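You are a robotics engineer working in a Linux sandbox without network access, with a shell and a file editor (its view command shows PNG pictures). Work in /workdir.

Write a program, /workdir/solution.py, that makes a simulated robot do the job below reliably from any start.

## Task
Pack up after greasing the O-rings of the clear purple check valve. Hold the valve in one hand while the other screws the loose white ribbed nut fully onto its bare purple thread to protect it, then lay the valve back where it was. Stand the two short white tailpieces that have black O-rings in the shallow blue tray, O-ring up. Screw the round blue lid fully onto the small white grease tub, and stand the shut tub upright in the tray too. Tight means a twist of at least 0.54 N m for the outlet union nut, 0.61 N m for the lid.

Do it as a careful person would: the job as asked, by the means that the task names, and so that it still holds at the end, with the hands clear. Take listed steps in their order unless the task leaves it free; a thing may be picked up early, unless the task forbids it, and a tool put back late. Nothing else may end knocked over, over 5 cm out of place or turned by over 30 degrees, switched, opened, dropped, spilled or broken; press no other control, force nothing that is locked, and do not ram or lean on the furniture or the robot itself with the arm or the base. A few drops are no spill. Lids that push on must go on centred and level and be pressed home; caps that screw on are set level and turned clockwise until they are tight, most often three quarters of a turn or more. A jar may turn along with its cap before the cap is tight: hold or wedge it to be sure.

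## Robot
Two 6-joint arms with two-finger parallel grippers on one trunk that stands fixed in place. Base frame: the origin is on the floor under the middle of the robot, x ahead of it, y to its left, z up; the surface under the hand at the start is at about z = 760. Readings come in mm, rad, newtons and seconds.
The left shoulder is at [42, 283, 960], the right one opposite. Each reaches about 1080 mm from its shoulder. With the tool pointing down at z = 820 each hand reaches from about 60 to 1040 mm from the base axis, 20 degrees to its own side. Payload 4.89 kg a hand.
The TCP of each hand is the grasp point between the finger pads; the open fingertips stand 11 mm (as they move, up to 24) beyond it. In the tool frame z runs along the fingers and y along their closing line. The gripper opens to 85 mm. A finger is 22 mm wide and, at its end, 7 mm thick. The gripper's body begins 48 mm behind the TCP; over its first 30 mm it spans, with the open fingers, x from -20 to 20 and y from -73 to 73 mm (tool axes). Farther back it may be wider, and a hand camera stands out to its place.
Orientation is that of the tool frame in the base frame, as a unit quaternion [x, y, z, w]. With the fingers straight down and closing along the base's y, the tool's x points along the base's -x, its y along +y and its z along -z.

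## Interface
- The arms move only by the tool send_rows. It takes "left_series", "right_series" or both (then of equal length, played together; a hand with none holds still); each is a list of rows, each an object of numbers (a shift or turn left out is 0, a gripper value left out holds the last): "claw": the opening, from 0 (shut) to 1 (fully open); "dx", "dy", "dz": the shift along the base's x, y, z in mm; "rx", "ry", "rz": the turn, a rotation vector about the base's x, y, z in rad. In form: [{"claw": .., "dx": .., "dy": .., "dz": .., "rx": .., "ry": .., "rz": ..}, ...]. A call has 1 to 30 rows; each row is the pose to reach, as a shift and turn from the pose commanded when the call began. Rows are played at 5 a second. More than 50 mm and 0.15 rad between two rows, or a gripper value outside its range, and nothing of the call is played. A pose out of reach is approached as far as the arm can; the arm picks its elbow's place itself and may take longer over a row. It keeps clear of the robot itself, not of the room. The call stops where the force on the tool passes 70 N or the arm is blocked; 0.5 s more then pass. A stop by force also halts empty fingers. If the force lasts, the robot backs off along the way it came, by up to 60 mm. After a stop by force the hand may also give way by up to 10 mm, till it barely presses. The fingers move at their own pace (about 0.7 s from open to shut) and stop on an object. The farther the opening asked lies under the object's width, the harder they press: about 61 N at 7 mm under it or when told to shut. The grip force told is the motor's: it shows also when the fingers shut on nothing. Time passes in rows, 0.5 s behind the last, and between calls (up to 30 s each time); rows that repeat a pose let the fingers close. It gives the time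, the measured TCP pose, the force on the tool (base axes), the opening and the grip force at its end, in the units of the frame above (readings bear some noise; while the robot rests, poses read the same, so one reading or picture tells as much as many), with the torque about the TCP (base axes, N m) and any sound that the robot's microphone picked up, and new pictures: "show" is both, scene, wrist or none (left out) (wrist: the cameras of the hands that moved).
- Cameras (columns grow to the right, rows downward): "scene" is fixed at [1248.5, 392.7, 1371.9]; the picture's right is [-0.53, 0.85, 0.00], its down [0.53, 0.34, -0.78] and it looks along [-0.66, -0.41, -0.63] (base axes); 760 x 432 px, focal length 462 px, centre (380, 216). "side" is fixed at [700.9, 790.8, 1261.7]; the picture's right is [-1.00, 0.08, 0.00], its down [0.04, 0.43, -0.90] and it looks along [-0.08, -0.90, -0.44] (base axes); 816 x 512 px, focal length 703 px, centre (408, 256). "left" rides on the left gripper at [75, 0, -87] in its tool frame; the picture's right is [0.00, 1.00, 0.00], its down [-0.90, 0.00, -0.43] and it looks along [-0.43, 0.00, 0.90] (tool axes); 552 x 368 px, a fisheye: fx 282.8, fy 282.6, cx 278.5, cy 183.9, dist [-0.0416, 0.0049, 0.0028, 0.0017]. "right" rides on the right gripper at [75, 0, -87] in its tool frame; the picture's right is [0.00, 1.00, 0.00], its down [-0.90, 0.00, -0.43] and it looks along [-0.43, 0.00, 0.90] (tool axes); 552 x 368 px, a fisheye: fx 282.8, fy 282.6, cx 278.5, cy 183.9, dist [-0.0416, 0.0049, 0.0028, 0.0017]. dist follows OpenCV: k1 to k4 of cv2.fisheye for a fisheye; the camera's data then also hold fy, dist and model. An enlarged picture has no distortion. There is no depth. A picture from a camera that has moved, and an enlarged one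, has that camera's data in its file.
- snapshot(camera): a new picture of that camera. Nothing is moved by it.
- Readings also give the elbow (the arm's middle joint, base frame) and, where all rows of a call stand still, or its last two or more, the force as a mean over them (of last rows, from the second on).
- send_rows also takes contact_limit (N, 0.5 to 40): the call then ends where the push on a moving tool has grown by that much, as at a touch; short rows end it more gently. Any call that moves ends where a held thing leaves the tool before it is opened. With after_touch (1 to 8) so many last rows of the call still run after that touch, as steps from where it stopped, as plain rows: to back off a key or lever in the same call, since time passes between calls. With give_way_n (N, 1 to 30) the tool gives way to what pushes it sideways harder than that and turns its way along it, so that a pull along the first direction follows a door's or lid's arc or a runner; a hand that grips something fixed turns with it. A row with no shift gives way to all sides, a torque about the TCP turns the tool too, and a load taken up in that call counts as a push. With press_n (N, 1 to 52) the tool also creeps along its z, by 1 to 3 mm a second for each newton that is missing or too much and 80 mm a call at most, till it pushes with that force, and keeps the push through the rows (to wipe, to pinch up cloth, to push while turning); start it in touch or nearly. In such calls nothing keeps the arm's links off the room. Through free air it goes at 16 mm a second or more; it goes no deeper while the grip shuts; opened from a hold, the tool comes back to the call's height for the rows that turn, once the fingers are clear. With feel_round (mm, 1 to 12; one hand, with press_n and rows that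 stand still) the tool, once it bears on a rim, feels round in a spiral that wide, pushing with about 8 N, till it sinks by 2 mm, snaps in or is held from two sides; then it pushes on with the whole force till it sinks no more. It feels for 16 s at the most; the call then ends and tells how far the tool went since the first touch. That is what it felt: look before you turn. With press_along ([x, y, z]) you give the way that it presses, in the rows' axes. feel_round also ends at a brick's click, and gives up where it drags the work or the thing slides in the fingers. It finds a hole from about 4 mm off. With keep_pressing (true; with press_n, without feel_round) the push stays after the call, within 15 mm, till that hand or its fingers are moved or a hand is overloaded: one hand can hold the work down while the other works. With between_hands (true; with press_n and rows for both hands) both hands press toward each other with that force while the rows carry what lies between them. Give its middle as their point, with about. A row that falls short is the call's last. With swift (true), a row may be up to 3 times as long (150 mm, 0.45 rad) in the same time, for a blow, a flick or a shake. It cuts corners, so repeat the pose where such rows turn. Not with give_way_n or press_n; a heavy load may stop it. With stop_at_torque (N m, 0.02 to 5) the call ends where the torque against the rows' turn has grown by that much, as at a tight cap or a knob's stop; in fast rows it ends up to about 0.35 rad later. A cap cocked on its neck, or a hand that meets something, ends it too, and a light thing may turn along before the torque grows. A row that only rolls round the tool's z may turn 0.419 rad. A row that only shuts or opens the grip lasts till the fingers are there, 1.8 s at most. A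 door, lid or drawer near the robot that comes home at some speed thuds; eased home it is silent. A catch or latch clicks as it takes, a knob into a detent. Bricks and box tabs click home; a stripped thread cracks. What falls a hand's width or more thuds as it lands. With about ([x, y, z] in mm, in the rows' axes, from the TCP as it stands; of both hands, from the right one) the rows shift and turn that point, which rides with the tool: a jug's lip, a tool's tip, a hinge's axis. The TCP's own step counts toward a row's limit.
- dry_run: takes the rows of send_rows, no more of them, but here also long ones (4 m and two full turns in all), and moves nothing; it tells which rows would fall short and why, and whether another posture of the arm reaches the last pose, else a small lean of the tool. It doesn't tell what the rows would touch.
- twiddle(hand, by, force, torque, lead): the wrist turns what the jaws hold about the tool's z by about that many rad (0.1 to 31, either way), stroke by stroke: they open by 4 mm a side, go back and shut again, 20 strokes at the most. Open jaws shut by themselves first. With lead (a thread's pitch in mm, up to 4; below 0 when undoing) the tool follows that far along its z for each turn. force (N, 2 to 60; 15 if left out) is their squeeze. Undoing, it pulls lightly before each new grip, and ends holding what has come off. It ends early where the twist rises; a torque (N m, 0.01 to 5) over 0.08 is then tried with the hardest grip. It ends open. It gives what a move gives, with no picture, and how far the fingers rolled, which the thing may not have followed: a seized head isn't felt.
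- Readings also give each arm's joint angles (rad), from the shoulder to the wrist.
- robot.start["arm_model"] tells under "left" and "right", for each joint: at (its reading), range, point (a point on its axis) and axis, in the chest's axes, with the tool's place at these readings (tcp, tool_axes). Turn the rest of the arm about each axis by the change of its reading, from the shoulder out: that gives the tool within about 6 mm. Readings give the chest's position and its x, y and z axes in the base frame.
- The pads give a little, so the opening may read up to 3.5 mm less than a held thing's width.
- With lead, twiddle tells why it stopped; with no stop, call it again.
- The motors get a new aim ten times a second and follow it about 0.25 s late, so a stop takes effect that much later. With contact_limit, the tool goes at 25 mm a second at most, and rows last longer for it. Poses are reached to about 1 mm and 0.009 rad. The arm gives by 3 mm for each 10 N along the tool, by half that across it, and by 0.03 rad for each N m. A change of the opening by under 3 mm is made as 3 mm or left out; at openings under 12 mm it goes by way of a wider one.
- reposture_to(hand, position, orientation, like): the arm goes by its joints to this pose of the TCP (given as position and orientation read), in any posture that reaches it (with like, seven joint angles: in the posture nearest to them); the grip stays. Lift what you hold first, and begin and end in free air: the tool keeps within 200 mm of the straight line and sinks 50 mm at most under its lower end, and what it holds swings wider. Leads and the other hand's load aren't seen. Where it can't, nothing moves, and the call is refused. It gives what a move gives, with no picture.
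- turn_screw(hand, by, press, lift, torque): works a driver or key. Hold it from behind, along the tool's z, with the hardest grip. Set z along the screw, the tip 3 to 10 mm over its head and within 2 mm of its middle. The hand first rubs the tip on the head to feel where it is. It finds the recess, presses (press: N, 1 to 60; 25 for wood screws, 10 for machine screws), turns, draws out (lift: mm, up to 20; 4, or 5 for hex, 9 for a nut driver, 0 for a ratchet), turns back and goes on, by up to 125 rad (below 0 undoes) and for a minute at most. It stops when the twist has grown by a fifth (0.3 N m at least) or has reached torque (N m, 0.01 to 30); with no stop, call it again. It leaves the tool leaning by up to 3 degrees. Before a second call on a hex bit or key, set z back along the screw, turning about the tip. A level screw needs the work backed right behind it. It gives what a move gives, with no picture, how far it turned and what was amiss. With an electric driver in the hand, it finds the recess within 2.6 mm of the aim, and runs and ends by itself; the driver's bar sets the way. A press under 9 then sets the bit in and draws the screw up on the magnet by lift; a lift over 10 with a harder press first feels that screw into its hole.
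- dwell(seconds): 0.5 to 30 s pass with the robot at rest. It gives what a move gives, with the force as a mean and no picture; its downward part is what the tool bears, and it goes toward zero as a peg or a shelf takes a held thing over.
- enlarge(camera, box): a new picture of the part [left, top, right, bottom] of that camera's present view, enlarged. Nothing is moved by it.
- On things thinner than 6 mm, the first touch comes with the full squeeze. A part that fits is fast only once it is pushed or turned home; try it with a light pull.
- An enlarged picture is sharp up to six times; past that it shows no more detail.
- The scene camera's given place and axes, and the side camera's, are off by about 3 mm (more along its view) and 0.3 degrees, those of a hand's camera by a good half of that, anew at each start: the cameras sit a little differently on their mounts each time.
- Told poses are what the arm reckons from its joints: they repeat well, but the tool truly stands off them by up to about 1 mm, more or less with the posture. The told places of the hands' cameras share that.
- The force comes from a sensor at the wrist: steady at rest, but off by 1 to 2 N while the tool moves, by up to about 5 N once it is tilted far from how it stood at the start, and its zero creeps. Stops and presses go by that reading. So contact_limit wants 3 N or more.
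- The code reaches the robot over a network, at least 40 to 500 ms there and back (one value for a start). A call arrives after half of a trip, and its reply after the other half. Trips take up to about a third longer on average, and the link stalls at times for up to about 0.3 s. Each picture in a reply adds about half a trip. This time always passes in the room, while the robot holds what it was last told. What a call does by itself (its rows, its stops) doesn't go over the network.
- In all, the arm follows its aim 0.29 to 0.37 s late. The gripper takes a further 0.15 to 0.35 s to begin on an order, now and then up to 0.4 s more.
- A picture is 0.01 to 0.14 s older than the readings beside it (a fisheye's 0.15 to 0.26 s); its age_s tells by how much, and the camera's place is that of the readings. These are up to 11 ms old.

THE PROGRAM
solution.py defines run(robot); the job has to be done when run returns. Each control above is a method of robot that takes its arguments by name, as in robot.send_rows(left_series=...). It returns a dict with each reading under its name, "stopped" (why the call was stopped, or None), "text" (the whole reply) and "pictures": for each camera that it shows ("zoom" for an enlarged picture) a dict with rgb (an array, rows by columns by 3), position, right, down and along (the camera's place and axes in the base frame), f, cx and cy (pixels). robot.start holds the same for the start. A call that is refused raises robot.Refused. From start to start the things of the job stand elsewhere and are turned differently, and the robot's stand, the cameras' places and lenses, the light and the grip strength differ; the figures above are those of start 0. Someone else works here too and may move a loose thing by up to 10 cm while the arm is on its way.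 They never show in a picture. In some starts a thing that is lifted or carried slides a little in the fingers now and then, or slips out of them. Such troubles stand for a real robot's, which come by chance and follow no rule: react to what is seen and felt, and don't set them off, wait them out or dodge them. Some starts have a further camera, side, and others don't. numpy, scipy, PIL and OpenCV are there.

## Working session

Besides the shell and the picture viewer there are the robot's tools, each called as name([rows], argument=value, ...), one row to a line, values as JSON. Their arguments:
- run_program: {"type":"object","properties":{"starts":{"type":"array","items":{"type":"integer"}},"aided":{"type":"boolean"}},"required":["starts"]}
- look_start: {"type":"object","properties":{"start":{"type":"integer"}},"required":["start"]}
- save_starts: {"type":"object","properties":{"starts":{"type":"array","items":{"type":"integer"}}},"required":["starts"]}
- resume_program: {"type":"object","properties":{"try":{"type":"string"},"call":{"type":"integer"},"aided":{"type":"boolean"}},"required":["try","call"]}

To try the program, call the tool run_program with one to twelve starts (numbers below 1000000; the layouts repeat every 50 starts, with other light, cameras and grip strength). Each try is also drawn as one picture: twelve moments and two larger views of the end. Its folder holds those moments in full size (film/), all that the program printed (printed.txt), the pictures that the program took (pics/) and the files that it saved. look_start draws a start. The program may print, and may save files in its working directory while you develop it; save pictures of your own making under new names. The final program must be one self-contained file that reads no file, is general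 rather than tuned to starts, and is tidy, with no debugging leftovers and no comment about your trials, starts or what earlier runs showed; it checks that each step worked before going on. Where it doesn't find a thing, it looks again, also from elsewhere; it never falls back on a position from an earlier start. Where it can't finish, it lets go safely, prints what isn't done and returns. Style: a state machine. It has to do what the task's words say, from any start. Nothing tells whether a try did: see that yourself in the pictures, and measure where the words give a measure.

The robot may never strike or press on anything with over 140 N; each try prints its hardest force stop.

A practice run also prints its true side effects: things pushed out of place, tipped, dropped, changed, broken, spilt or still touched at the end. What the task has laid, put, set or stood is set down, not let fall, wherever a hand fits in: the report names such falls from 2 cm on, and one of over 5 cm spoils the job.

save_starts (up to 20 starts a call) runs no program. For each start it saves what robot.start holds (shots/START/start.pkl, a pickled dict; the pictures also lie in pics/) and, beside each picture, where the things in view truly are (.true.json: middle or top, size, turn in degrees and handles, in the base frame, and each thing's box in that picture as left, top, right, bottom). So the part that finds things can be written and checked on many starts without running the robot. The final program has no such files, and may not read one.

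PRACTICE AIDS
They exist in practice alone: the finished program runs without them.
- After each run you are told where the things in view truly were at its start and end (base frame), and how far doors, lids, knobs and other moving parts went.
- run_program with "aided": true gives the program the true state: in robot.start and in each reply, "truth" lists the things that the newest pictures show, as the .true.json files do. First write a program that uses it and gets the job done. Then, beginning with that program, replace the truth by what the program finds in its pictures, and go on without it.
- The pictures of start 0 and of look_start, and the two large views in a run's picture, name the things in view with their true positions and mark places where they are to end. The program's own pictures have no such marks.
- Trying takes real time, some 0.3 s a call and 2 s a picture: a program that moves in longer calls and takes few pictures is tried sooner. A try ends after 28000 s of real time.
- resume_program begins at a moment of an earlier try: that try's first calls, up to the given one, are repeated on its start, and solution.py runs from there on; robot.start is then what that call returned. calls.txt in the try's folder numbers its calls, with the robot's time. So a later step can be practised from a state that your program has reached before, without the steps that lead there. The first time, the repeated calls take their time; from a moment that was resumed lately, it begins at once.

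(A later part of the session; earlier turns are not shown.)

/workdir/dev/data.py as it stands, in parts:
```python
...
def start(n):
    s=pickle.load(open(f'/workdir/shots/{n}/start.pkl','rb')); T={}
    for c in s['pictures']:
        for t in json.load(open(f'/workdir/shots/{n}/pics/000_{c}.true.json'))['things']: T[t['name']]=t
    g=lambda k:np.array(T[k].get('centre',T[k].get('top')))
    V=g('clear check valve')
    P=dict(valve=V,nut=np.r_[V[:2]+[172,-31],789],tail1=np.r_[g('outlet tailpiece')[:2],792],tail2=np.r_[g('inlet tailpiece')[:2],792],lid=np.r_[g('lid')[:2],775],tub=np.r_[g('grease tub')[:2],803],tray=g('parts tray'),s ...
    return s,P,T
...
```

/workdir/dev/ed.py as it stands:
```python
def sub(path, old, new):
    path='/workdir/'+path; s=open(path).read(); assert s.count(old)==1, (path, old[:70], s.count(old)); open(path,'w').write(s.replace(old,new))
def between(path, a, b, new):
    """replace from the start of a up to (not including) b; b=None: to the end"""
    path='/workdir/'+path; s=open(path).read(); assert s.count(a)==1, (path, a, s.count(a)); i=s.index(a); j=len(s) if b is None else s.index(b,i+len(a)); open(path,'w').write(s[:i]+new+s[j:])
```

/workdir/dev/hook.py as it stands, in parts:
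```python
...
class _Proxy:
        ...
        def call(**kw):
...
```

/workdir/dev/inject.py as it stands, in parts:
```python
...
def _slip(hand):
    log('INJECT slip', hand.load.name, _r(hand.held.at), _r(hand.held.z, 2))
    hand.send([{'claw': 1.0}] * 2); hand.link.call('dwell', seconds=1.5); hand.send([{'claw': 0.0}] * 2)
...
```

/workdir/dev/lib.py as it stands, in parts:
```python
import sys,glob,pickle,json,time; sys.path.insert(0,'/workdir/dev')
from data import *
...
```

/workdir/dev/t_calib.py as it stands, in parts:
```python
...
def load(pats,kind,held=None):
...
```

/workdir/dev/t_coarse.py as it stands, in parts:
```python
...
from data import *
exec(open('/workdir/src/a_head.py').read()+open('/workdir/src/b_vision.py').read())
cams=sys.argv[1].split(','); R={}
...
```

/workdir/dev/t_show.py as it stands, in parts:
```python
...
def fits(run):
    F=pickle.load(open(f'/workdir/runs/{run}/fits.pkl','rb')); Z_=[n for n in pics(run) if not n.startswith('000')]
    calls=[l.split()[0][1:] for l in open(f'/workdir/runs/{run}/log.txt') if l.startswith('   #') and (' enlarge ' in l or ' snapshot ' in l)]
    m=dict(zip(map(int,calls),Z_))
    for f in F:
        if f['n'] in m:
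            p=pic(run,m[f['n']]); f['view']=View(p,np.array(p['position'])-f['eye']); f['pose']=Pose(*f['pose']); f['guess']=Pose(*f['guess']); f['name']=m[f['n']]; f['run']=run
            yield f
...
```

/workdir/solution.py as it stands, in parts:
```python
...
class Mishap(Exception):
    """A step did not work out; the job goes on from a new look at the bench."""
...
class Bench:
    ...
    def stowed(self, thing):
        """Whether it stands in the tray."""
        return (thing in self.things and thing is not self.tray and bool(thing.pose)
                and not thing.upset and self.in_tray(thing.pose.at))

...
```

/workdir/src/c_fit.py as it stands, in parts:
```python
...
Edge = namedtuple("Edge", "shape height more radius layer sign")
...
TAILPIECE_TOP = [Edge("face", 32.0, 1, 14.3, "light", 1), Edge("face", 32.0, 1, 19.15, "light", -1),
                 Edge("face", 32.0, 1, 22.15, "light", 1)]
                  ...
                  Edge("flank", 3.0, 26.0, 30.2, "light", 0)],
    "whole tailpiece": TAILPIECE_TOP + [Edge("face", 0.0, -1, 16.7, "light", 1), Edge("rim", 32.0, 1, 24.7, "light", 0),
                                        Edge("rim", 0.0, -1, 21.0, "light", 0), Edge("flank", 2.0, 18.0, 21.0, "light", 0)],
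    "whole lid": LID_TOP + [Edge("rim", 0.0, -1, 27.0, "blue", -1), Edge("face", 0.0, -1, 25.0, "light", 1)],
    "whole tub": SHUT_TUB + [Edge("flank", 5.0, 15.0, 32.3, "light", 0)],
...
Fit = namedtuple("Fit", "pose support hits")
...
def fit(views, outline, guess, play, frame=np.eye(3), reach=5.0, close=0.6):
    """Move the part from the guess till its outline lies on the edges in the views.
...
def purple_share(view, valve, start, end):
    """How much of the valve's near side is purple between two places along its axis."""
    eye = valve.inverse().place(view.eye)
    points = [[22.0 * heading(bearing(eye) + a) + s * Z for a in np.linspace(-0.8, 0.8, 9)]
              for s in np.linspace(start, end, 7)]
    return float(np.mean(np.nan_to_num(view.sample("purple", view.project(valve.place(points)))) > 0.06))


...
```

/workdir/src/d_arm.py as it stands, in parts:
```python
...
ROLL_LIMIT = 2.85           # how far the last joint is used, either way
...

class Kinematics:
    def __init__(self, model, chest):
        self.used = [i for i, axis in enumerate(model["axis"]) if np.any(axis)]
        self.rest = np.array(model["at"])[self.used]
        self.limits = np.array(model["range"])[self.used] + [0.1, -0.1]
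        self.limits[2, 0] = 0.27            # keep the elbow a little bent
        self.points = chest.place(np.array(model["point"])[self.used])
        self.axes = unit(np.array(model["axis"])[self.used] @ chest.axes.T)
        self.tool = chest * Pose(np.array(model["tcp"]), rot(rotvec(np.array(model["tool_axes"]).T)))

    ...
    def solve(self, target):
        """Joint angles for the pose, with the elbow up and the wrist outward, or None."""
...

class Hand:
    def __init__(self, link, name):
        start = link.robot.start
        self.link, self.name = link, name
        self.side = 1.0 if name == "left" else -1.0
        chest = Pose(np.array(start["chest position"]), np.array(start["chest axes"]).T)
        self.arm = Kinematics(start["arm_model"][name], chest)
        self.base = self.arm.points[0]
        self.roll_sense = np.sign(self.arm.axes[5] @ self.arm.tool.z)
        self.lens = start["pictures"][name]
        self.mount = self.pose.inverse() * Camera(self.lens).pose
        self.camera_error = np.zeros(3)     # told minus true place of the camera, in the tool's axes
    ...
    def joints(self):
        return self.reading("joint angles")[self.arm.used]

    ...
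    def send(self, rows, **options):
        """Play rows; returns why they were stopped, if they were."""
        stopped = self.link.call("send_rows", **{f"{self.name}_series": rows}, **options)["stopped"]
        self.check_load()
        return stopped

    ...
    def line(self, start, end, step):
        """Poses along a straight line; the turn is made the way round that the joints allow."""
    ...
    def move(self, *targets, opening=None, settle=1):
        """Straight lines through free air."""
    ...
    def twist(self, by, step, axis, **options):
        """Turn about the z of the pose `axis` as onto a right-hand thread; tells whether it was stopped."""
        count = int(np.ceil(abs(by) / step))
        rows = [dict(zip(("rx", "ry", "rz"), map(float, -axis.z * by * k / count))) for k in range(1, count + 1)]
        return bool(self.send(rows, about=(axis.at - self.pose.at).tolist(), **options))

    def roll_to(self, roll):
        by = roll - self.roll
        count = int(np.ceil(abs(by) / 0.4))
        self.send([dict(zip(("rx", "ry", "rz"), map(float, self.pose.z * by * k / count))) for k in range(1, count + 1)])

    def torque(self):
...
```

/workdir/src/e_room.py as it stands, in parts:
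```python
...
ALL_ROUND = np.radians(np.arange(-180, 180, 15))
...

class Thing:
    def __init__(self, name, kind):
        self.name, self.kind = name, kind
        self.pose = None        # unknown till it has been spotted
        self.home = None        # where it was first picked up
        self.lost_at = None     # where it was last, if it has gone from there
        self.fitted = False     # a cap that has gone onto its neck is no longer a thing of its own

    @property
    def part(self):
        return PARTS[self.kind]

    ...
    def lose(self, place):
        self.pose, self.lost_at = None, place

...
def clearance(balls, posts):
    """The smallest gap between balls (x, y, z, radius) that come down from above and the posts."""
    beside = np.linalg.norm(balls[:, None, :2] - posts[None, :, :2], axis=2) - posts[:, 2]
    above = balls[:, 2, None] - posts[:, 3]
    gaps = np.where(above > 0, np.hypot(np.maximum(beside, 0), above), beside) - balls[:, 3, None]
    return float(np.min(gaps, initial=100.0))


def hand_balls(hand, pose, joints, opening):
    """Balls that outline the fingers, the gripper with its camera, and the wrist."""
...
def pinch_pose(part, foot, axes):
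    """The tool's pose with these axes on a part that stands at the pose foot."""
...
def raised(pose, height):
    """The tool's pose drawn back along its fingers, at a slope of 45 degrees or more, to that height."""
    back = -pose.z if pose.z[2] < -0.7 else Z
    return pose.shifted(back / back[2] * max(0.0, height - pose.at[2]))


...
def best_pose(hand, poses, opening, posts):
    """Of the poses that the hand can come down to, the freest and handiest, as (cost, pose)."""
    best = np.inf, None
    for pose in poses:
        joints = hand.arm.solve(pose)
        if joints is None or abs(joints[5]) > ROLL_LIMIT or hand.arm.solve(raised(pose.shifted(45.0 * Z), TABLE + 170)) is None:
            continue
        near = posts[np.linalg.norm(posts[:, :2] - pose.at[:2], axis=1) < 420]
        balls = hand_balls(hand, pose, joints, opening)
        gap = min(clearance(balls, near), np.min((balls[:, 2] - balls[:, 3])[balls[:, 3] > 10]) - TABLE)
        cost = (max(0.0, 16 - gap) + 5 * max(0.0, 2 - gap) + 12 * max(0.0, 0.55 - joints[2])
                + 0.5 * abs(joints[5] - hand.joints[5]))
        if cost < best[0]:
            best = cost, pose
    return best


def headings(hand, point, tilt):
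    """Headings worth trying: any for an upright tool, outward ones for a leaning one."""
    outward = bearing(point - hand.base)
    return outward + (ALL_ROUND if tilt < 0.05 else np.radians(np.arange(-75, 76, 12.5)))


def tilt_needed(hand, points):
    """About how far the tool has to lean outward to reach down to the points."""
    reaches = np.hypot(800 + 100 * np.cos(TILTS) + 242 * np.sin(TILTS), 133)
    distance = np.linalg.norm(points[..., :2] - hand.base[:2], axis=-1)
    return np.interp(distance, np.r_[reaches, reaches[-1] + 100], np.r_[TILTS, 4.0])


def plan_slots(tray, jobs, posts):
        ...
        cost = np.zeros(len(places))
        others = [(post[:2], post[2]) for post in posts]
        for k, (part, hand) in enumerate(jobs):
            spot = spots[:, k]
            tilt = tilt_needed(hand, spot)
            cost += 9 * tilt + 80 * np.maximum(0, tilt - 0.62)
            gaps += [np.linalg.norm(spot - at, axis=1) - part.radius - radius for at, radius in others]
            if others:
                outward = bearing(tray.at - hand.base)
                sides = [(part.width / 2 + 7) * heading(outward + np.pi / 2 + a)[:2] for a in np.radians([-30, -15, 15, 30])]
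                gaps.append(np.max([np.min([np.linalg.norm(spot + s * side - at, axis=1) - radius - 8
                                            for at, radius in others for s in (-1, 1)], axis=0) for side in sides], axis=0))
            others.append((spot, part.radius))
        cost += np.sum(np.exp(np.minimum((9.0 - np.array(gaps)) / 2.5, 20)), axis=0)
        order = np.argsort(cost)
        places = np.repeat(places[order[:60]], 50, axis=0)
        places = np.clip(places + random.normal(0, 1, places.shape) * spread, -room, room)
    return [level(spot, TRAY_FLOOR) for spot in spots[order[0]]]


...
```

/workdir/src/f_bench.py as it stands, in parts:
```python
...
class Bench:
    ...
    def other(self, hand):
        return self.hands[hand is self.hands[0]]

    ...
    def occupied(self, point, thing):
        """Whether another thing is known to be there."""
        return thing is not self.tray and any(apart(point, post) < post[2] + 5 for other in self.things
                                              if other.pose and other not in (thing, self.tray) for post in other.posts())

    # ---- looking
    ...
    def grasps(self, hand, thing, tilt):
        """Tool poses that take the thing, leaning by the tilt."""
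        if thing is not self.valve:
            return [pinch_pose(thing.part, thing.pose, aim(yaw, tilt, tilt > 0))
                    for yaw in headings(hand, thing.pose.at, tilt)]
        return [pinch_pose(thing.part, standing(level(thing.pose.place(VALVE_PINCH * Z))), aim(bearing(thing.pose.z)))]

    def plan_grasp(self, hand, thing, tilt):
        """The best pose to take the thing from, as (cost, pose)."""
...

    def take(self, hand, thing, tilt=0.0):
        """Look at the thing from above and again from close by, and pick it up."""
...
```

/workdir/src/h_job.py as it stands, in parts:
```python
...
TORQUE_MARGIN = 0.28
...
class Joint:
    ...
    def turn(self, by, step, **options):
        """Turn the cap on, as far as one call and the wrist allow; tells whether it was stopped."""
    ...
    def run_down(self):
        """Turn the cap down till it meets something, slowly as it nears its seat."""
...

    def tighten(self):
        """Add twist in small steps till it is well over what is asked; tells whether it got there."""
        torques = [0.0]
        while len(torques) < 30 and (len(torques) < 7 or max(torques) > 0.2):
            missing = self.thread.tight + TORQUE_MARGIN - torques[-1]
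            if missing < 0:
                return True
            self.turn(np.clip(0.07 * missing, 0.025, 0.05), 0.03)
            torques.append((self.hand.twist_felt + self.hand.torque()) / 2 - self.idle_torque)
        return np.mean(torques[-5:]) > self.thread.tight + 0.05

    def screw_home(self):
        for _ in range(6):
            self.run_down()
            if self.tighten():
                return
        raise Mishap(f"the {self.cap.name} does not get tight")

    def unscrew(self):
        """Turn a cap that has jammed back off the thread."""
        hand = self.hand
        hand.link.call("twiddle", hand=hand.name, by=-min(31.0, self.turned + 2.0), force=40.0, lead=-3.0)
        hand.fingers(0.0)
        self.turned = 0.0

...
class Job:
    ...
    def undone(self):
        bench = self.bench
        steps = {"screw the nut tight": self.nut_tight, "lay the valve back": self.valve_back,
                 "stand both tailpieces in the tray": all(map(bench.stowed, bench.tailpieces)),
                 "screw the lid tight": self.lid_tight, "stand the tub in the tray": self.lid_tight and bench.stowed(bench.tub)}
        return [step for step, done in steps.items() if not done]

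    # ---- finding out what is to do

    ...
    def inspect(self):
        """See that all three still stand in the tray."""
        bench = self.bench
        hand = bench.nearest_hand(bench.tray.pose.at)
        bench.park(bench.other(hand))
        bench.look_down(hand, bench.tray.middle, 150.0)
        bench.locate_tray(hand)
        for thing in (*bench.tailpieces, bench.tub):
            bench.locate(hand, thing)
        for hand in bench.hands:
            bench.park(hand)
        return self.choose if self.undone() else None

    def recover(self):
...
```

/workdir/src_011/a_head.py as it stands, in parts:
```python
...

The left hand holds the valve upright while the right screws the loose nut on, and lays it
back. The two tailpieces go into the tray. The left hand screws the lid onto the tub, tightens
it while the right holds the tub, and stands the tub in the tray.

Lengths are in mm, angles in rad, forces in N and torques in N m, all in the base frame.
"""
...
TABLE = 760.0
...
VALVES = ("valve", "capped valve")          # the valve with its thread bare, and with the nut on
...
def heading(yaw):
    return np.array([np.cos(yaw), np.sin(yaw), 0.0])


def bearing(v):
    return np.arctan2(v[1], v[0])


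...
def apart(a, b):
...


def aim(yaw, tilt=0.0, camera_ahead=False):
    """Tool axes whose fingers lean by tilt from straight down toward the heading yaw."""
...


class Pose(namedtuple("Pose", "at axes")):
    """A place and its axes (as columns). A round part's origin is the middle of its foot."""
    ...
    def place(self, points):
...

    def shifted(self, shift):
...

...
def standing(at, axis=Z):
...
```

```bash
cd /workdir && cp -r src src_014 && cat dev/ed.py && cat dev/hook.py && cat dev/inject.py && cat dev/names.py
```

```text
def sub(path, old, new):
    path='/workdir/'+path; s=open(path).read(); assert s.count(old)==1, (path, old[:70], s.count(old)); open(path,'w').write(s.replace(old,new))
def between(path, a, b, new):
    """replace from the start of a up to (not including) b; b=None: to the end"""
    path='/workdir/'+path; s=open(path).read(); assert s.count(a)==1, (path, a, s.count(a)); i=s.index(a); j=len(s) if b is None else s.index(b,i+len(a)); open(path,'w').write(s[:i]+new+s[j:])
# ======== dev logging
import functools, traceback, time as _time, pickle as _pickle
_LOG = open('log.txt', 'w'); _S = dict(n=0, truth={}, r=None, job=None)
def log(*a):
    print(*a, file=_LOG, flush=True)
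def _r(v, d=1):
    return np.round(np.asarray(v, float), d).tolist()
_NAMES = {'valve': ['clear check valve'], 'valve end': ['clear check valve'], 'capped valve': ['clear check valve'], 'lid top': ['lid'], 'nut': ['outlet union nut'], 'held nut': ['outlet union nut'],
          'tailpiece': ['outlet tailpiece', 'inlet tailpiece'], 'lid': ['lid'], 'open tub': ['grease tub'], 'tub': ['grease tub'], 'tray': ['parts tray']}
def _c(t):
    return np.array(t.get('centre', t.get('top')), float)
def _tr(kind, near):
    ts = [_S['truth'][n] for n in _NAMES.get(kind, []) if n in _S['truth']]
    if not ts: return ''
    t = min(ts, key=lambda t: np.linalg.norm(_c(t)[:2]-near[:2]))
    return f"TRUE {_c(t).tolist()} yaw {t.get('yaw')} tilt {t.get('tilt')}"
class _Proxy:
    def __init__(s, robot):
        s._robot = robot; s.start = robot.start; s.Refused = robot.Refused; s._note(robot.start)
    def _note(s, r):
        t = r.get('truth'); out = []
        for x in ((t['things'] if isinstance(t, dict) else t) if t else []):
            old = _S['truth'].get(x['name']); _S['truth'][x['name']] = x
            if x['name'] in sum(_NAMES.values(), ['red desk sign']) and (old is None or np.abs(_c(old)-_c(x)).max() > 1.5 or abs(old.get('tilt', 0)-x.get('tilt', 0)) > 1):
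                rel = ''
                R_ = _S['r']
                if R_:
                    for h in ('left', 'right'):
                        P = Pose(np.array(R_[h+'_position']), Rotation.from_quat(R_[h+'_orientation']).as_matrix())
                        if np.linalg.norm(P.at-_c(x)) < 70: rel += f" in {h} {_r(P.inverse().place(_c(x)))}"
                out.append(f"      ~ {x['name']} {_c(x).tolist()} yaw {x.get('yaw')} tilt {x.get('tilt')}{rel}")
        return out
    def __getattr__(s, name):
        f = getattr(s._robot, name)
        def call(**kw):
            try:
                r = f(**kw)
            except s.Refused as e:
                log('   REFUSED', name, e); raise
            _S['n'] += 1
            if 'left_position' in r: _S['r'] = r
            if name == 'send_rows' or name == 'dwell':
                hs = [h for h in ('left', 'right') if h+'_series' in kw] or ['left', 'right']
                o = {k: (_r(v) if k == 'about' else v) for k, v in kw.items() if not k.endswith('_series')}
                extra = [l for l in r['text'].split('\n') if not l.startswith(('left', 'right', 'chest', 'time_s')) and l.strip()]
                for h in hs:
                    log(f"   #{_S['n']} t={r['time_s']} {h[0].upper()} n={len(kw.get(h+'_series', []))} {o or ''} p={r[h+'_position']} F={r[h+'_ft_force']} T={r[h+'_ft_torque']} o={r[h+'_opening']} g={r[h+'_grip_force']} j6={r[h+'_joint angles'][6]} {extra or ''}")
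            else:
                log(f"   #{_S['n']} {name} {kw}")
            for l in s._note(r): log(l)
            return r
        return call
_FITS = []
_measure0 = measure
def measure(view, kind, guess, *a, **k):
    _S['quiet'] = True
    try: f = _measure0(view, kind, guess, *a, **k)
    finally: _S['quiet'] = False
    log(f"   MEASURE {kind} guess {_r(guess.at)} -> {_r(f.pose.at, 2)} z {_r(f.pose.z, 3)} yaw {np.degrees(bearing(f.pose.axes[:, 0])):.1f} support {f.support:.2f} {_tr(kind, f.pose.at)}")
    _FITS.append(dict(n=_S['n'], kind=kind, guess=tuple(guess), pose=tuple(f.pose), eye=view.eye, support=f.support, truth=dict(_S['truth']), r={k: v for k, v in (_S['r'] or {}).items() if k.startswith(('left', 'right'))}))
    return f
_held0 = measure_held
def measure_held(view, kind, guess, *a, **k):
    _S['quiet'] = True
    try: f = _held0(view, kind, guess, *a, **k)
    finally: _S['quiet'] = False
    log(f"   HELD {kind} guess {_r(guess.at)} -> {_r(f.pose.at, 2)} z {_r(f.pose.z, 3)} support {f.support:.2f} {_tr(kind, f.pose.at)}")
    _FITS.append(dict(n=_S['n'], kind=kind, held=True, guess=tuple(guess), pose=tuple(f.pose), eye=view.eye, support=f.support, truth=dict(_S['truth']), r={k: v for k, v in (_S['r'] or {}).items() if k.startswith(('left', 'right'))}))
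    return f
_any0 = measure_any_way
def measure_any_way(views, kind, place, yaws):
    t0 = _time.process_time(); f = _any0(views, kind, place, yaws)
    log(f"   ANY {kind} place {_r(place)} -> mid {_r(f.pose.place(PARTS[kind].height/2*Z), 1)} z {_r(f.pose.z, 2)} support {f.support:.2f} hits {f.hits} cpu {_time.process_time()-t0:.1f} {_tr(kind, f.pose.at)}")
    _FITS.append(dict(n=_S['n'], kind=kind, any=True, place=place, pose=tuple(f.pose), eye=[v.eye for v in views], support=f.support, truth=dict(_S['truth'])))
    return f
def _wrap(cls, name, after=None):
    f = getattr(cls, name)
    @functools.wraps(f)
    def g(self, *a, **k):
        args = [getattr(x, 'name', None) or (round(float(x), 2) if isinstance(x, (float, np.floating)) else '') for x in a]
        log(f"{'== ' if cls is Job else ' - '}{name} {args or ''} #{_S['n']}")
        try:
            r = f(self, *a, **k)
        except Mishap as e:
            log(f" ! {name}: {e}"); raise
        if after: after(self, r)
        return r
    setattr(cls, name, g)
for _n, _f in list(vars(Job).items()):
    if callable(_f) and _f.__code__.co_argcount == 1 and _n not in ('run', '__init__', 'choose', 'undone'): _wrap(Job, _n)
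def _after_survey(b, r):
    for t in b.things: log('     SURVEY', t.name, t.kind, t.pose and _r(t.pose.at), t.pose and _r(t.pose.z, 2), t.pose and _tr(t.kind, t.pose.at))
    log('     clutter', len(b.clutter))
_wrap(Rescue, 'survey', lambda r, _: _after_survey(r.bench, _))
for _n in ('examine', 'quarter_turn'): _wrap(Rescue, _n, lambda r, x: log('     ->', [(t.name, t.pose and _r(t.middle), t.pose and _r(t.pose.z, 2), t.pose and _tr(t.kind, t.pose.at)) for t in r.bench.things if t.upset or not t.pose]))
for _n in ('take', 'set_down', 'bring_near', 'put_aside', 'abandon', 'park'):
    if hasattr(Bench, _n): _wrap(Bench, _n)
def _after_joint(j, r):
    if j.hand.load is j.cap and (j.body.pose or j.holder.load): log(f"     depth {j.depth:.2f} roll {j.hand.roll:.2f} turned {j.turned:.2f} grip {_r(j.hand.grip.at, 2)} z {_r(j.hand.grip.z, 3)} camerr {_r(j.hand.camera_error, 2)} -> {r}")
for _n in ('find_neck', 'check_grip', 'set_cap', 'regrip', 'turn', 'run_down', 'tighten', 'part', 'come_to_cap', 'hand_over', 'unscrew'):
    if hasattr(Joint, _n): _wrap(Joint, _n, _after_joint)
_run0 = run
def run(robot):
    t0 = _time.process_time()
    try:
        _run0(_Proxy(robot))
    except Exception:
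        log(traceback.format_exc()); print(traceback.format_exc()[-900:])
    _pickle.dump(_FITS, open('fits.pkl', 'wb'))
    print('END t', _S['r'] and _S['r']['time_s'], 'calls', _S['n'], 'cpu', round(_time.process_time()-t0, 1))
# ======== dev fault injection: scenario = start // 50
import os, re as _re
_START = int(_re.search(r'start(\d+)', os.getcwd())[1]) if _re.search(r'start(\d+)', os.getcwd()) else 0
_K = _START // 50 % 40
def _true(names):
    return [(n, _c(t).tolist(), t.get('tilt')) for n, t in _S['truth'].items() if n in names]
def _slip(hand):
    log('INJECT slip', hand.load.name, _r(hand.held.at), _r(hand.held.z, 2))
    hand.send([{'claw': 1.0}] * 2); hand.link.call('dwell', seconds=1.5); hand.send([{'claw': 0.0}] * 2)
def _drop(job, thing, lean, height, where=(640.0, -170.0)):
    bench = job.bench
    hand = min(bench.hands, key=lambda h: apart(h.base, thing.pose.at))
    bench.take(hand, thing, np.radians(45) if bench.plan_grasp(hand, thing, np.radians(45))[0] < 20 else np.radians(34))
    spot = bench.free_spot(hand, np.array([*where, TABLE])); out = bearing(spot - hand.base)
    hand.move(raised(hand.pose, TABLE + 200))
    hand.move(Pose(spot + 240 * Z, aim(out, 0.3)))
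    hand.move(Pose(spot + max(height, 200) * Z, aim(out, np.radians(lean))))
    hand.move(Pose(spot + height * Z, aim(out, np.radians(lean))))
    try: _slip(hand)
    except Mishap: pass
    hand.move(hand.pose.shifted(80 * Z))
def _loop(job, state, stop):
    for _ in range(16):
        try:
            state = state()
        except Mishap as m:
            print(state.__name__, m); state = job.recover
        if state is None or stop(state): break
    print('ended in', state and state.__name__)
def _topple(job):
    bench = job.bench
    job.survey()
    kind, lean, height = {1: ('tail', 45, 60), 2: ('tail', 88, 200), 3: ('nut', 45, 60), 4: ('nut', 88, 200), 5: ('lid', 88, 200),
                          6: ('lid', 55, 110), 7: ('tub', 45, 62), 8: ('tub', 88, 200), 9: ('tail', 0, 0)}[_K]
    thing = {'tail': bench.tailpieces[0], 'nut': bench.nut, 'lid': bench.lid, 'tub': bench.tub}[kind]
    if kind == 'tub':
        job.take_lid(); job.start_lid(); job.lid_tight = True; job.put_down()
    if _K == 9:
        hand = bench.hands[0]; bench.take(hand, thing, 0.3)
        rim = min(bench.tray.pose.place([[70, 0, 0], [-70, 0, 0], [0, 45, 0], [0, -45, 0]]), key=lambda p: apart(p, hand.base))
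        bench.travel(hand, bench.plan_put(hand, rim + 40 * Z))
        try: _slip(hand)
        except Mishap: pass
    else:
        _drop(job, thing, lean, height)
    _loop(job, job.recover, lambda s: s.__name__ in ('take_valve', 'give_up'))
    print(_true(_NAMES[thing.kind]))
def _on(cls, name, nth, action, when=lambda self, *a: True, after=False):
    f = getattr(cls, name); seen = [0]
    @functools.wraps(f)
    def g(self, *a, **k):
        r = f(self, *a, **k) if after else None
        if when(self, *a):
            seen[0] += 1
            if nth is None or seen[0] == nth: action(self, *a)
        return r if after else f(self, *a, **k)
    setattr(cls, name, g)
def _fail(*a):
    log('INJECT mishap'); raise Mishap('injected')
_rng = np.random.default_rng(_START); _moved = set()
def _shift(bench, thing):
    if thing.name in _moved: return
    _moved.add(thing.name); d = _rng.uniform(40, 100) * heading(_rng.uniform(0, 6.28))
    if thing is bench.tray:
        for t in [t for t in bench.things if bench.stowed(t)]: t.pose = t.pose.shifted(d)
    thing.pose = thing.pose.shifted(d); log('INJECT moved', thing.name, _r(d))
def _end(job):
    raise SystemExit
if _K == 10:    # valve slips while it is pitched
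    def _half(b, left, right, wish):
        left.move(raised(left.pose, TABLE + 170), Pose(level([640, -30, 0], 200), aim(-0.2, 0.8))); _slip(left)
    _on(Bench, 'holding_pose', 1, _half)
if _K == 11: _on(Job, 'take_nut', 1, lambda job: _slip(job.bench.hands[0]))
if _K == 12:
    _on(Bench, 'take', None, lambda b, hand, thing, *a: _shift(b, thing))
    _on(Joint, 'set_cap', None, lambda j: j.body is j.bench.tub and _shift(j.bench, j.body))
    _on(Job, 'stow', 2, lambda job: _shift(job.bench, job.bench.tray))
if _K == 13: _on(Bench, '__init__', None, lambda b, r: setattr(b, 'cameras', ['scene']), after=True)
if _K == 14: _on(Joint, 'find_neck', 1, lambda j: _slip(j.hand), after=True)
if _K == 15:
    _on(Joint, 'turn', 3, _fail, lambda j, *a: j.cap is j.bench.nut)
    _on(Joint, 'tighten', 1, _fail, lambda j, *a: j.cap is j.bench.lid)
if _K == 16:
    def _quit(j, *a):
        global MISHAP_LIMIT
        MISHAP_LIMIT = 0; _fail()
    _on(Joint, 'turn', 3, _quit)
if _K == 17: _on(Joint, 'turn', 3, lambda j, *a: _slip(j.holder))
if _K == 18: _on(Job, 'lay_valve', 1, lambda job: _slip(job.bench.hands[0]))
if _K == 19: _on(Job, 'screw_lid', 1, lambda job: _slip(job.joint.holder))
_jobrun = Job.run
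def _injected(job):
    if 1 <= _K <= 9: return _topple(job)
    _jobrun(job)
Job.run = _injected
# crude undefined/unused name check
import ast,builtins,sys,collections
src=open('/workdir/solution.py').read().split('# ======== dev')[0]; t=ast.parse(src)
stores=set(dir(builtins)); loads=collections.Counter(); attrs=collections.Counter(); defs=[]
for n in ast.walk(t):
    if isinstance(n,ast.Name): (stores.add(n.id) if not isinstance(n.ctx,ast.Load) else loads.update([n.id]))
    elif isinstance(n,(ast.FunctionDef,ast.ClassDef)): stores.add(n.name); defs.append(n.name)
    elif isinstance(n,ast.arg): stores.add(n.arg)
    elif isinstance(n,ast.alias): stores.add((n.asname or n.name).split('.')[0])
    elif isinstance(n,ast.ExceptHandler) and n.name: stores.add(n.name)
    elif isinstance(n,ast.Attribute) and isinstance(n.ctx,ast.Load): attrs[n.attr]+=1
print('undefined',[n for n in loads if n not in stores])
top=[x.id for n in t.body if isinstance(n,ast.Assign) for x in ast.walk(n) if isinstance(x,ast.Name) and isinstance(x.ctx,ast.Store)]
print('unused',[d for d in defs+top if not loads[d] and not attrs[d] and not d.startswith('__')])
for f in ast.walk(t):
    if isinstance(f,ast.FunctionDef):
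        s={x.id for x in ast.walk(f) if isinstance(x,ast.Name) and isinstance(x.ctx,ast.Store)}|{a.arg for a in f.args.args}; l={x.id for x in ast.walk(f) if isinstance(x,ast.Name) and isinstance(x.ctx,ast.Load)}
        u=s-l-{'_','self'}
        if u: print('unused local',f.name,u)
own={n.attr for n in ast.walk(t) if isinstance(n,ast.Attribute) and isinstance(n.ctx,ast.Store)}|set(defs)
print('self attrs unknown',{n.attr for n in ast.walk(t) if isinstance(n,ast.Attribute) and isinstance(n.value,ast.Name) and n.value.id in('self','hand','bench','holder','joint','left','right') and n.attr not in own})
print('long lines',[i+1 for i,l in enumerate(src.split('\n')) if len(l)>125])
```

```bash
cd /workdir/dev && cat > /tmp/e1.py <<'EOF'
import sys; sys.path.insert(0,'/workdir/dev')
from ed import *
H='src/h_job.py'
between(H,'    def tighten(self):','    def unscrew(self):','''    def tighten(self):
        """Add twist in small steps till it is well over what is asked; returns the twist reached."""
        torques = [0.0]
        while len(torques) < 30 and (len(torques) < 7 or max(torques) > 0.2):
            missing = self.thread.tight + TORQUE_MARGIN - torques[-1]
            if missing < 0:
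                return torques[-1]
            self.turn(np.clip(0.07 * missing, 0.025, 0.05), 0.03)
            torques.append((self.hand.twist_felt + self.hand.torque()) / 2 - self.idle_torque)
        return np.mean(torques[-5:])

    def screw_home(self):
        for _ in range(6):
            self.run_down()
            torque = self.tighten()
            if torque > self.thread.tight + 0.05:
                print(f"the {self.cap.name} is tight at {torque:.2f} N m")
                return
        raise Mishap(f"the {self.cap.name} does not get tight")

''')
sub(H,'''        steps = {"screw the nut tight": self.nut_tight, "lay the valve back": self.valve_back,
                 "stand both tailpieces in the tray": all(map(bench.stowed, bench.tailpieces)),
                 "screw the lid tight": self.lid_tight, "stand the tub in the tray": self.lid_tight and bench.stowed(bench.tub)}
''','''        steps = {"screw the nut tight": self.nut_tight,
                 "lay the valve back": self.valve_back,
                 "stand both tailpieces in the tray": all(map(bench.stowed, bench.tailpieces)),
                 "screw the lid tight": self.lid_tight,
                 "stand the tub in the tray": self.lid_tight and bench.stowed(bench.tub)}
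''')
sub(H,'''        return self.choose if self.undone() else None
''','''        return self.choose if self.undone() else self.finish

    def finish(self):
        print("done: the valve is capped and back; the tailpieces and the shut tub stand in the tray")
        return None
''')
sub('src/a_head.py','''The left hand holds the valve upright while the right screws the loose nut on, and lays it
back. The two tailpieces go into the tray. The left hand screws the lid onto the tub, tightens
it while the right holds the tub, and stands the tub in the tray.
''','''The left hand holds the valve upright while the right screws the loose nut on, and lays it
back. The two tailpieces go into the tray. One hand screws the lid onto the tub and tightens
it while the other holds the tub; then the tub is stood in the tray. The steps are the states
of the class Job, at the end of this file.
''')
EOF
python /tmp/e1.py
cat > build.py <<'EOF'
import sys,glob
src='\n\n\n'.join(open(f).read().strip('\n') for f in sorted(glob.glob('/workdir/src/[a-z]_*.py')))+'\n'
for extra in sys.argv[1:]:
    src+='\n\n'+open(f'/workdir/dev/{extra}.py').read()
open('/workdir/solution.py','w').write(src)
compile(src,'solution.py','exec'); print(len(src.split('\n')),'lines')
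EOF
python build.py; awk 'length>120{print FILENAME": "FNR": "length": "$0}' ../src/*.py
```

```text
1824 lines
../src/b_vision.py: 129: 123:         score = np.exp(-((length - 175) / 35) ** 2 - ((width - 125) / 35) ** 2) * min(1, 4 * len(cells) / (length * width))
../src/c_fit.py: 33: 124:                                         Edge("rim", 0.0, -1, 21.0, "light", 0), Edge("flank", 2.0, 18.0, 21.0, "light", 0)],
../src/c_fit.py: 148: 125:     outlet = purple_share(view, found.pose, 54, 72) if kind == "capped valve" else 1 - purple_share(view, found.pose, 48, 60)
../src/d_arm.py: 42: 125:             jacobian = np.vstack([np.cross(axes, pose.at - points).T / 300, axes.T - np.outer(pose.z, axes @ pose.z)])[:, :5]
../src/d_arm.py: 160: 121:                 rows.append(dict(zip(("dx", "dy", "dz", "rx", "ry", "rz"), map(float, (*(pose.at - origin.at), *turn)))))
../src/d_arm.py: 225: 121:         self.send([dict(zip(("rx", "ry", "rz"), map(float, self.pose.z * by * k / count))) for k in range(1, count + 1)])
../src/d_arm.py: 235: 121:         self.load, self.grip = thing, grip.shifted(-Y * grip.place(thing.part.pinch * Z * (thing.kind not in VALVES))[1])
../src/e_room.py: 134: 128:         if joints is None or abs(joints[5]) > ROLL_LIMIT or hand.arm.solve(raised(pose.shifted(45.0 * Z), TABLE + 170)) is None:
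../src/e_room.py: 181: 125:                 sides = [(part.width / 2 + 7) * heading(outward + np.pi / 2 + a)[:2] for a in np.radians([-30, -15, 15, 30])]
../src/e_room.py: 183: 124:                                             for at, radius in others for s in (-1, 1)], axis=0) for side in sides], axis=0))
../src/f_bench.py: 63: 122:                                               if other.pose and other not in (thing, self.tray) for post in other.posts())
../src/f_bench.py: 289: 129:             if all(j is not None for j in (*joints, above)) and clearance(hand_balls(holder, pose, joints[0], 60.0), posts) > 10:
../src/g_rescue.py: 48: 121:         poses, supports, hits = zip(*(fit([view], outline, start.pose, [2, 2, 2, 0, 0, 0], reach=3.0) for view in views))
../src/g_rescue.py: 49: 123:         fits.append(Fit(Pose(np.mean([pose.at for pose in poses], axis=0), start.pose.axes), np.mean(supports), sum(hits)))
../src/g_rescue.py: 127: 127:         plans = [(cost + extra, pose, hand, not extra) for hand in bench.hands for extra, poses in ((0, turning), (25, moving))
../src/h_job.py: 353: 124:             poses = [pinch_pose(thing.part, standing(foot), aim(yaw, tilt, tilt > 0)) for yaw in headings(hand, foot, tilt)]
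../src/h_job.py: 354: 126:             return best_pose(hand, poses, thing.part.width + 11, posts)[0] + bench.plan_grasp(hand, thing, tilt)[0] + 4 * tilt
../src/h_job.py: 372: 123:         hand = min(bench.hands, key=lambda h: max(apart(h.base, bench.tub.pose.at) + 75, apart(h.base, bench.lid.pose.at)))
```

```bash
cd /workdir/dev && cat > /tmp/e2.py <<'EOF'
import sys; sys.path.insert(0,'/workdir/dev')
from ed import *
sub('src/b_vision.py','''        score = np.exp(-((length - 175) / 35) ** 2 - ((width - 125) / 35) ** 2) * min(1, 4 * len(cells) / (length * width))
''','''        filled = min(1, 4 * len(cells) / (length * width))
        score = filled * np.exp(-((length - 175) / 35) ** 2 - ((width - 125) / 35) ** 2)
''')
sub('src/c_fit.py','''    "whole tailpiece": TAILPIECE_TOP + [Edge("face", 0.0, -1, 16.7, "light", 1), Edge("rim", 32.0, 1, 24.7, "light", 0),
                                        Edge("rim", 0.0, -1, 21.0, "light", 0), Edge("flank", 2.0, 18.0, 21.0, "light", 0)],
''','''    "whole tailpiece": [*TAILPIECE_TOP, Edge("face", 0.0, -1, 16.7, "light", 1), Edge("rim", 32.0, 1, 24.7, "light", 0),
                        Edge("rim", 0.0, -1, 21.0, "light", 0), Edge("flank", 2.0, 18.0, 21.0, "light", 0)],
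''')
sub('src/c_fit.py','''    outlet = purple_share(view, found.pose, 54, 72) if kind == "capped valve" else 1 - purple_share(view, found.pose, 48, 60)
''','''    if kind == "capped valve":
        outlet = purple_share(view, found.pose, 54, 72)
    else:
        outlet = 1 - purple_share(view, found.pose, 48, 60)
''')
D='src/d_arm.py'
sub(D,'''            jacobian = np.vstack([np.cross(axes, pose.at - points).T / 300, axes.T - np.outer(pose.z, axes @ pose.z)])[:, :5]
''','''            shifts, leans = np.cross(axes, pose.at - points).T / 300, axes.T - np.outer(pose.z, axes @ pose.z)
            jacobian = np.vstack([shifts, leans])[:, :5]
''')
sub(D,'''class Kinematics:
''','''def row(shift, turn):
    return dict(zip(("dx", "dy", "dz", "rx", "ry", "rz"), map(float, (*shift, *turn))))


def turning_rows(turn, step):
    """Rows that make the turn in equal steps of at most that size."""
    count = int(np.ceil(np.linalg.norm(turn) / step))
    return [row(np.zeros(3), turn * k / count) for k in range(1, count + 1)]


class Kinematics:
    """The arm's chain of joints, from the model that the robot gives."""

''')
sub(D,'''                rows.append(dict(zip(("dx", "dy", "dz", "rx", "ry", "rz"), map(float, (*(pose.at - origin.at), *turn)))))
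''','''                rows.append(row(pose.at - origin.at, turn))
''')
sub(D,'''        count = int(np.ceil(abs(by) / step))
        rows = [dict(zip(("rx", "ry", "rz"), map(float, -axis.z * by * k / count))) for k in range(1, count + 1)]
        return bool(self.send(rows, about=(axis.at - self.pose.at).tolist(), **options))
''','''        return bool(self.send(turning_rows(-by * axis.z, step), about=(axis.at - self.pose.at).tolist(), **options))
''')
sub(D,'''        by = roll - self.roll
        count = int(np.ceil(abs(by) / 0.4))
        self.send([dict(zip(("rx", "ry", "rz"), map(float, self.pose.z * by * k / count))) for k in range(1, count + 1)])
''','''        self.send(turning_rows((roll - self.roll) * self.pose.z, 0.4))
''')
sub(D,'''        self.load, self.grip = thing, grip.shifted(-Y * grip.place(thing.part.pinch * Z * (thing.kind not in VALVES))[1])
''','''        pinch = grip.at if thing.kind in VALVES else grip.place(thing.part.pinch * Z)
        self.load, self.grip = thing, grip.shifted(-pinch[1] * Y)
''')
sub(D,'''class Hand:
    def __init__''','''class Hand:
    """An arm with its gripper, its camera and what it holds."""

    def __init__''')
E='src/e_room.py'
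sub(E,'''class Thing:
    def __init__''','''class Thing:
    """A thing of the job, and where it is."""

    def __init__''')
sub(E,'''        joints = hand.arm.solve(pose)
        if joints is None or abs(joints[5]) > ROLL_LIMIT or hand.arm.solve(raised(pose.shifted(45.0 * Z), TABLE + 170)) is None:
            continue
''','''        joints, approach = hand.arm.solve(pose), raised(pose.shifted(45.0 * Z), TABLE + 170)
        if joints is None or abs(joints[5]) > ROLL_LIMIT or hand.arm.solve(approach) is None:
            continue
''')
sub(E,'''                outward = bearing(tray.at - hand.base)
                sides = [(part.width / 2 + 7) * heading(outward + np.pi / 2 + a)[:2] for a in np.radians([-30, -15, 15, 30])]
                gaps.append(np.max([np.min([np.linalg.norm(spot + s * side - at, axis=1) - radius - 8
                                            for at, radius in others for s in (-1, 1)], axis=0) for side in sides], axis=0))
''','''                across = bearing(tray.at - hand.base) + np.radians([60, 75, 105, 120])
                fingers = [(part.width / 2 + 7) * heading(yaw)[:2] for yaw in across]
                beside = [[np.linalg.norm(spot + side * finger - at, axis=1) - radius - 8
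                           for at, radius in others for side in (-1, 1)] for finger in fingers]
                gaps.append(np.min(beside, axis=1).max(axis=0))
''')
F='src/f_bench.py'
sub(F,'''        return thing is not self.tray and any(apart(point, post) < post[2] + 5 for other in self.things
                                              if other.pose and other not in (thing, self.tray) for post in other.posts())
''','''        others = [other for other in self.things if other.pose and other not in (thing, self.tray)]
        posts = [post for other in others for post in other.posts()]
        return thing is not self.tray and any(apart(point, post) < post[2] + 5 for post in posts)
''')
sub(F,'''            if all(j is not None for j in (*joints, above)) and clearance(hand_balls(holder, pose, joints[0], 60.0), posts) > 10:
''','''            reached = all(solution is not None for solution in (*joints, above))
            if reached and clearance(hand_balls(holder, pose, joints[0], 60.0), posts) > 10:
''')
G='src/g_rescue.py'
sub(G,'''        poses, supports, hits = zip(*(fit([view], outline, start.pose, [2, 2, 2, 0, 0, 0], reach=3.0) for view in views))
        fits.append(Fit(Pose(np.mean([pose.at for pose in poses], axis=0), start.pose.axes), np.mean(supports), sum(hits)))
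''','''        fine = [fit([view], outline, start.pose, [2, 2, 2, 0, 0, 0], reach=3.0) for view in views]
        poses, supports, hits = zip(*fine)
        middle = np.mean([pose.at for pose in poses], axis=0)
        fits.append(Fit(Pose(middle, start.pose.axes), np.mean(supports), sum(hits)))
''')
sub(G,'''        plans = [(cost + extra, pose, hand, not extra) for hand in bench.hands for extra, poses in ((0, turning), (25, moving))
                 for cost, pose in [best_pose(hand, poses, part.width + 16, bench.posts([thing]))]]
''','''        plans = []
        for hand in bench.hands:
            for poses, turns in ((turning, True), (moving, False)):
                cost, grasp = best_pose(hand, poses, part.width + 16, bench.posts([thing]))
                plans.append((cost + (0 if turns else 25), grasp, hand, turns))
''')
H='src/h_job.py'
sub(H,'''            poses = [pinch_pose(thing.part, standing(foot), aim(yaw, tilt, tilt > 0)) for yaw in headings(hand, foot, tilt)]
            return best_pose(hand, poses, thing.part.width + 11, posts)[0] + bench.plan_grasp(hand, thing, tilt)[0] + 4 * tilt
''','''            puts = pinch_poses(hand, thing.part, standing(foot), tilt)
            put_cost = best_pose(hand, puts, thing.part.width + 11, posts)[0]
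            return bench.plan_grasp(hand, thing, tilt)[0] + put_cost + 4 * tilt
''')
between(E,'def headings(hand, point, tilt):','def tilt_needed','''def pinch_poses(hand, part, foot, tilt):
    """Tool poses on a standing part: from any side for an upright tool, facing outward for a leaning one."""
    yaws = bearing(foot.at - hand.base) + (ALL_ROUND if tilt < 0.05 else np.radians(np.arange(-75, 76, 12.5)))
    return [pinch_pose(part, foot, aim(yaw, tilt, tilt > 0)) for yaw in yaws]


''')
sub(F,'''            return [pinch_pose(thing.part, thing.pose, aim(yaw, tilt, tilt > 0))
                    for yaw in headings(hand, thing.pose.at, tilt)]
''','''            return pinch_poses(hand, thing.part, thing.pose, tilt)
''')
sub(H,'''        hand = min(bench.hands, key=lambda h: max(apart(h.base, bench.tub.pose.at) + 75, apart(h.base, bench.lid.pose.at)))
        bench.take(hand, bench.lid)
''','''        tub, lid = bench.tub.pose.at, bench.lid.pose.at
        hand = min(bench.hands, key=lambda hand: max(apart(hand.base, tub) + 75, apart(hand.base, lid)))
        bench.take(hand, bench.lid)
''')
EOF
python /tmp/e2.py; python build.py; awk 'length>120{print FILENAME": "FNR": "length": "$0}' ../src/*.py; python names.py; grep -n "headings" ../src/*.py *.py
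```

```text
1851 lines
undefined []
unused []
self attrs unknown {'at'}
long lines []
t_plan.py:19:            c,p=best_pose(h,[pinch_pose(part,x,aim(y,tilt,tilt>0)) for y in headings(h,x,tilt)],part.width+11,np.vstack([posts,near]))
```

```bash
cd /workdir/dev && cat > /tmp/e3.py <<'EOF'
import sys; sys.path.insert(0,'/workdir/dev')
from ed import *
sub('dev/inject.py','''    try: _slip(hand)
    except Mishap: pass
    hand.move(hand.pose.shifted(80 * Z))
''','''    load, hand.load = hand.load, None
    log('INJECT drop', load.name)
    hand.send([{'claw': 1.0}] * 2); hand.link.call('dwell', seconds=1.5)
    load.lose(hand.pose.at)
    hand.move(hand.pose.shifted(80 * Z))
''')
EOF
python /tmp/e3.py; python build.py hook inject
```

```text
2062 lines
```

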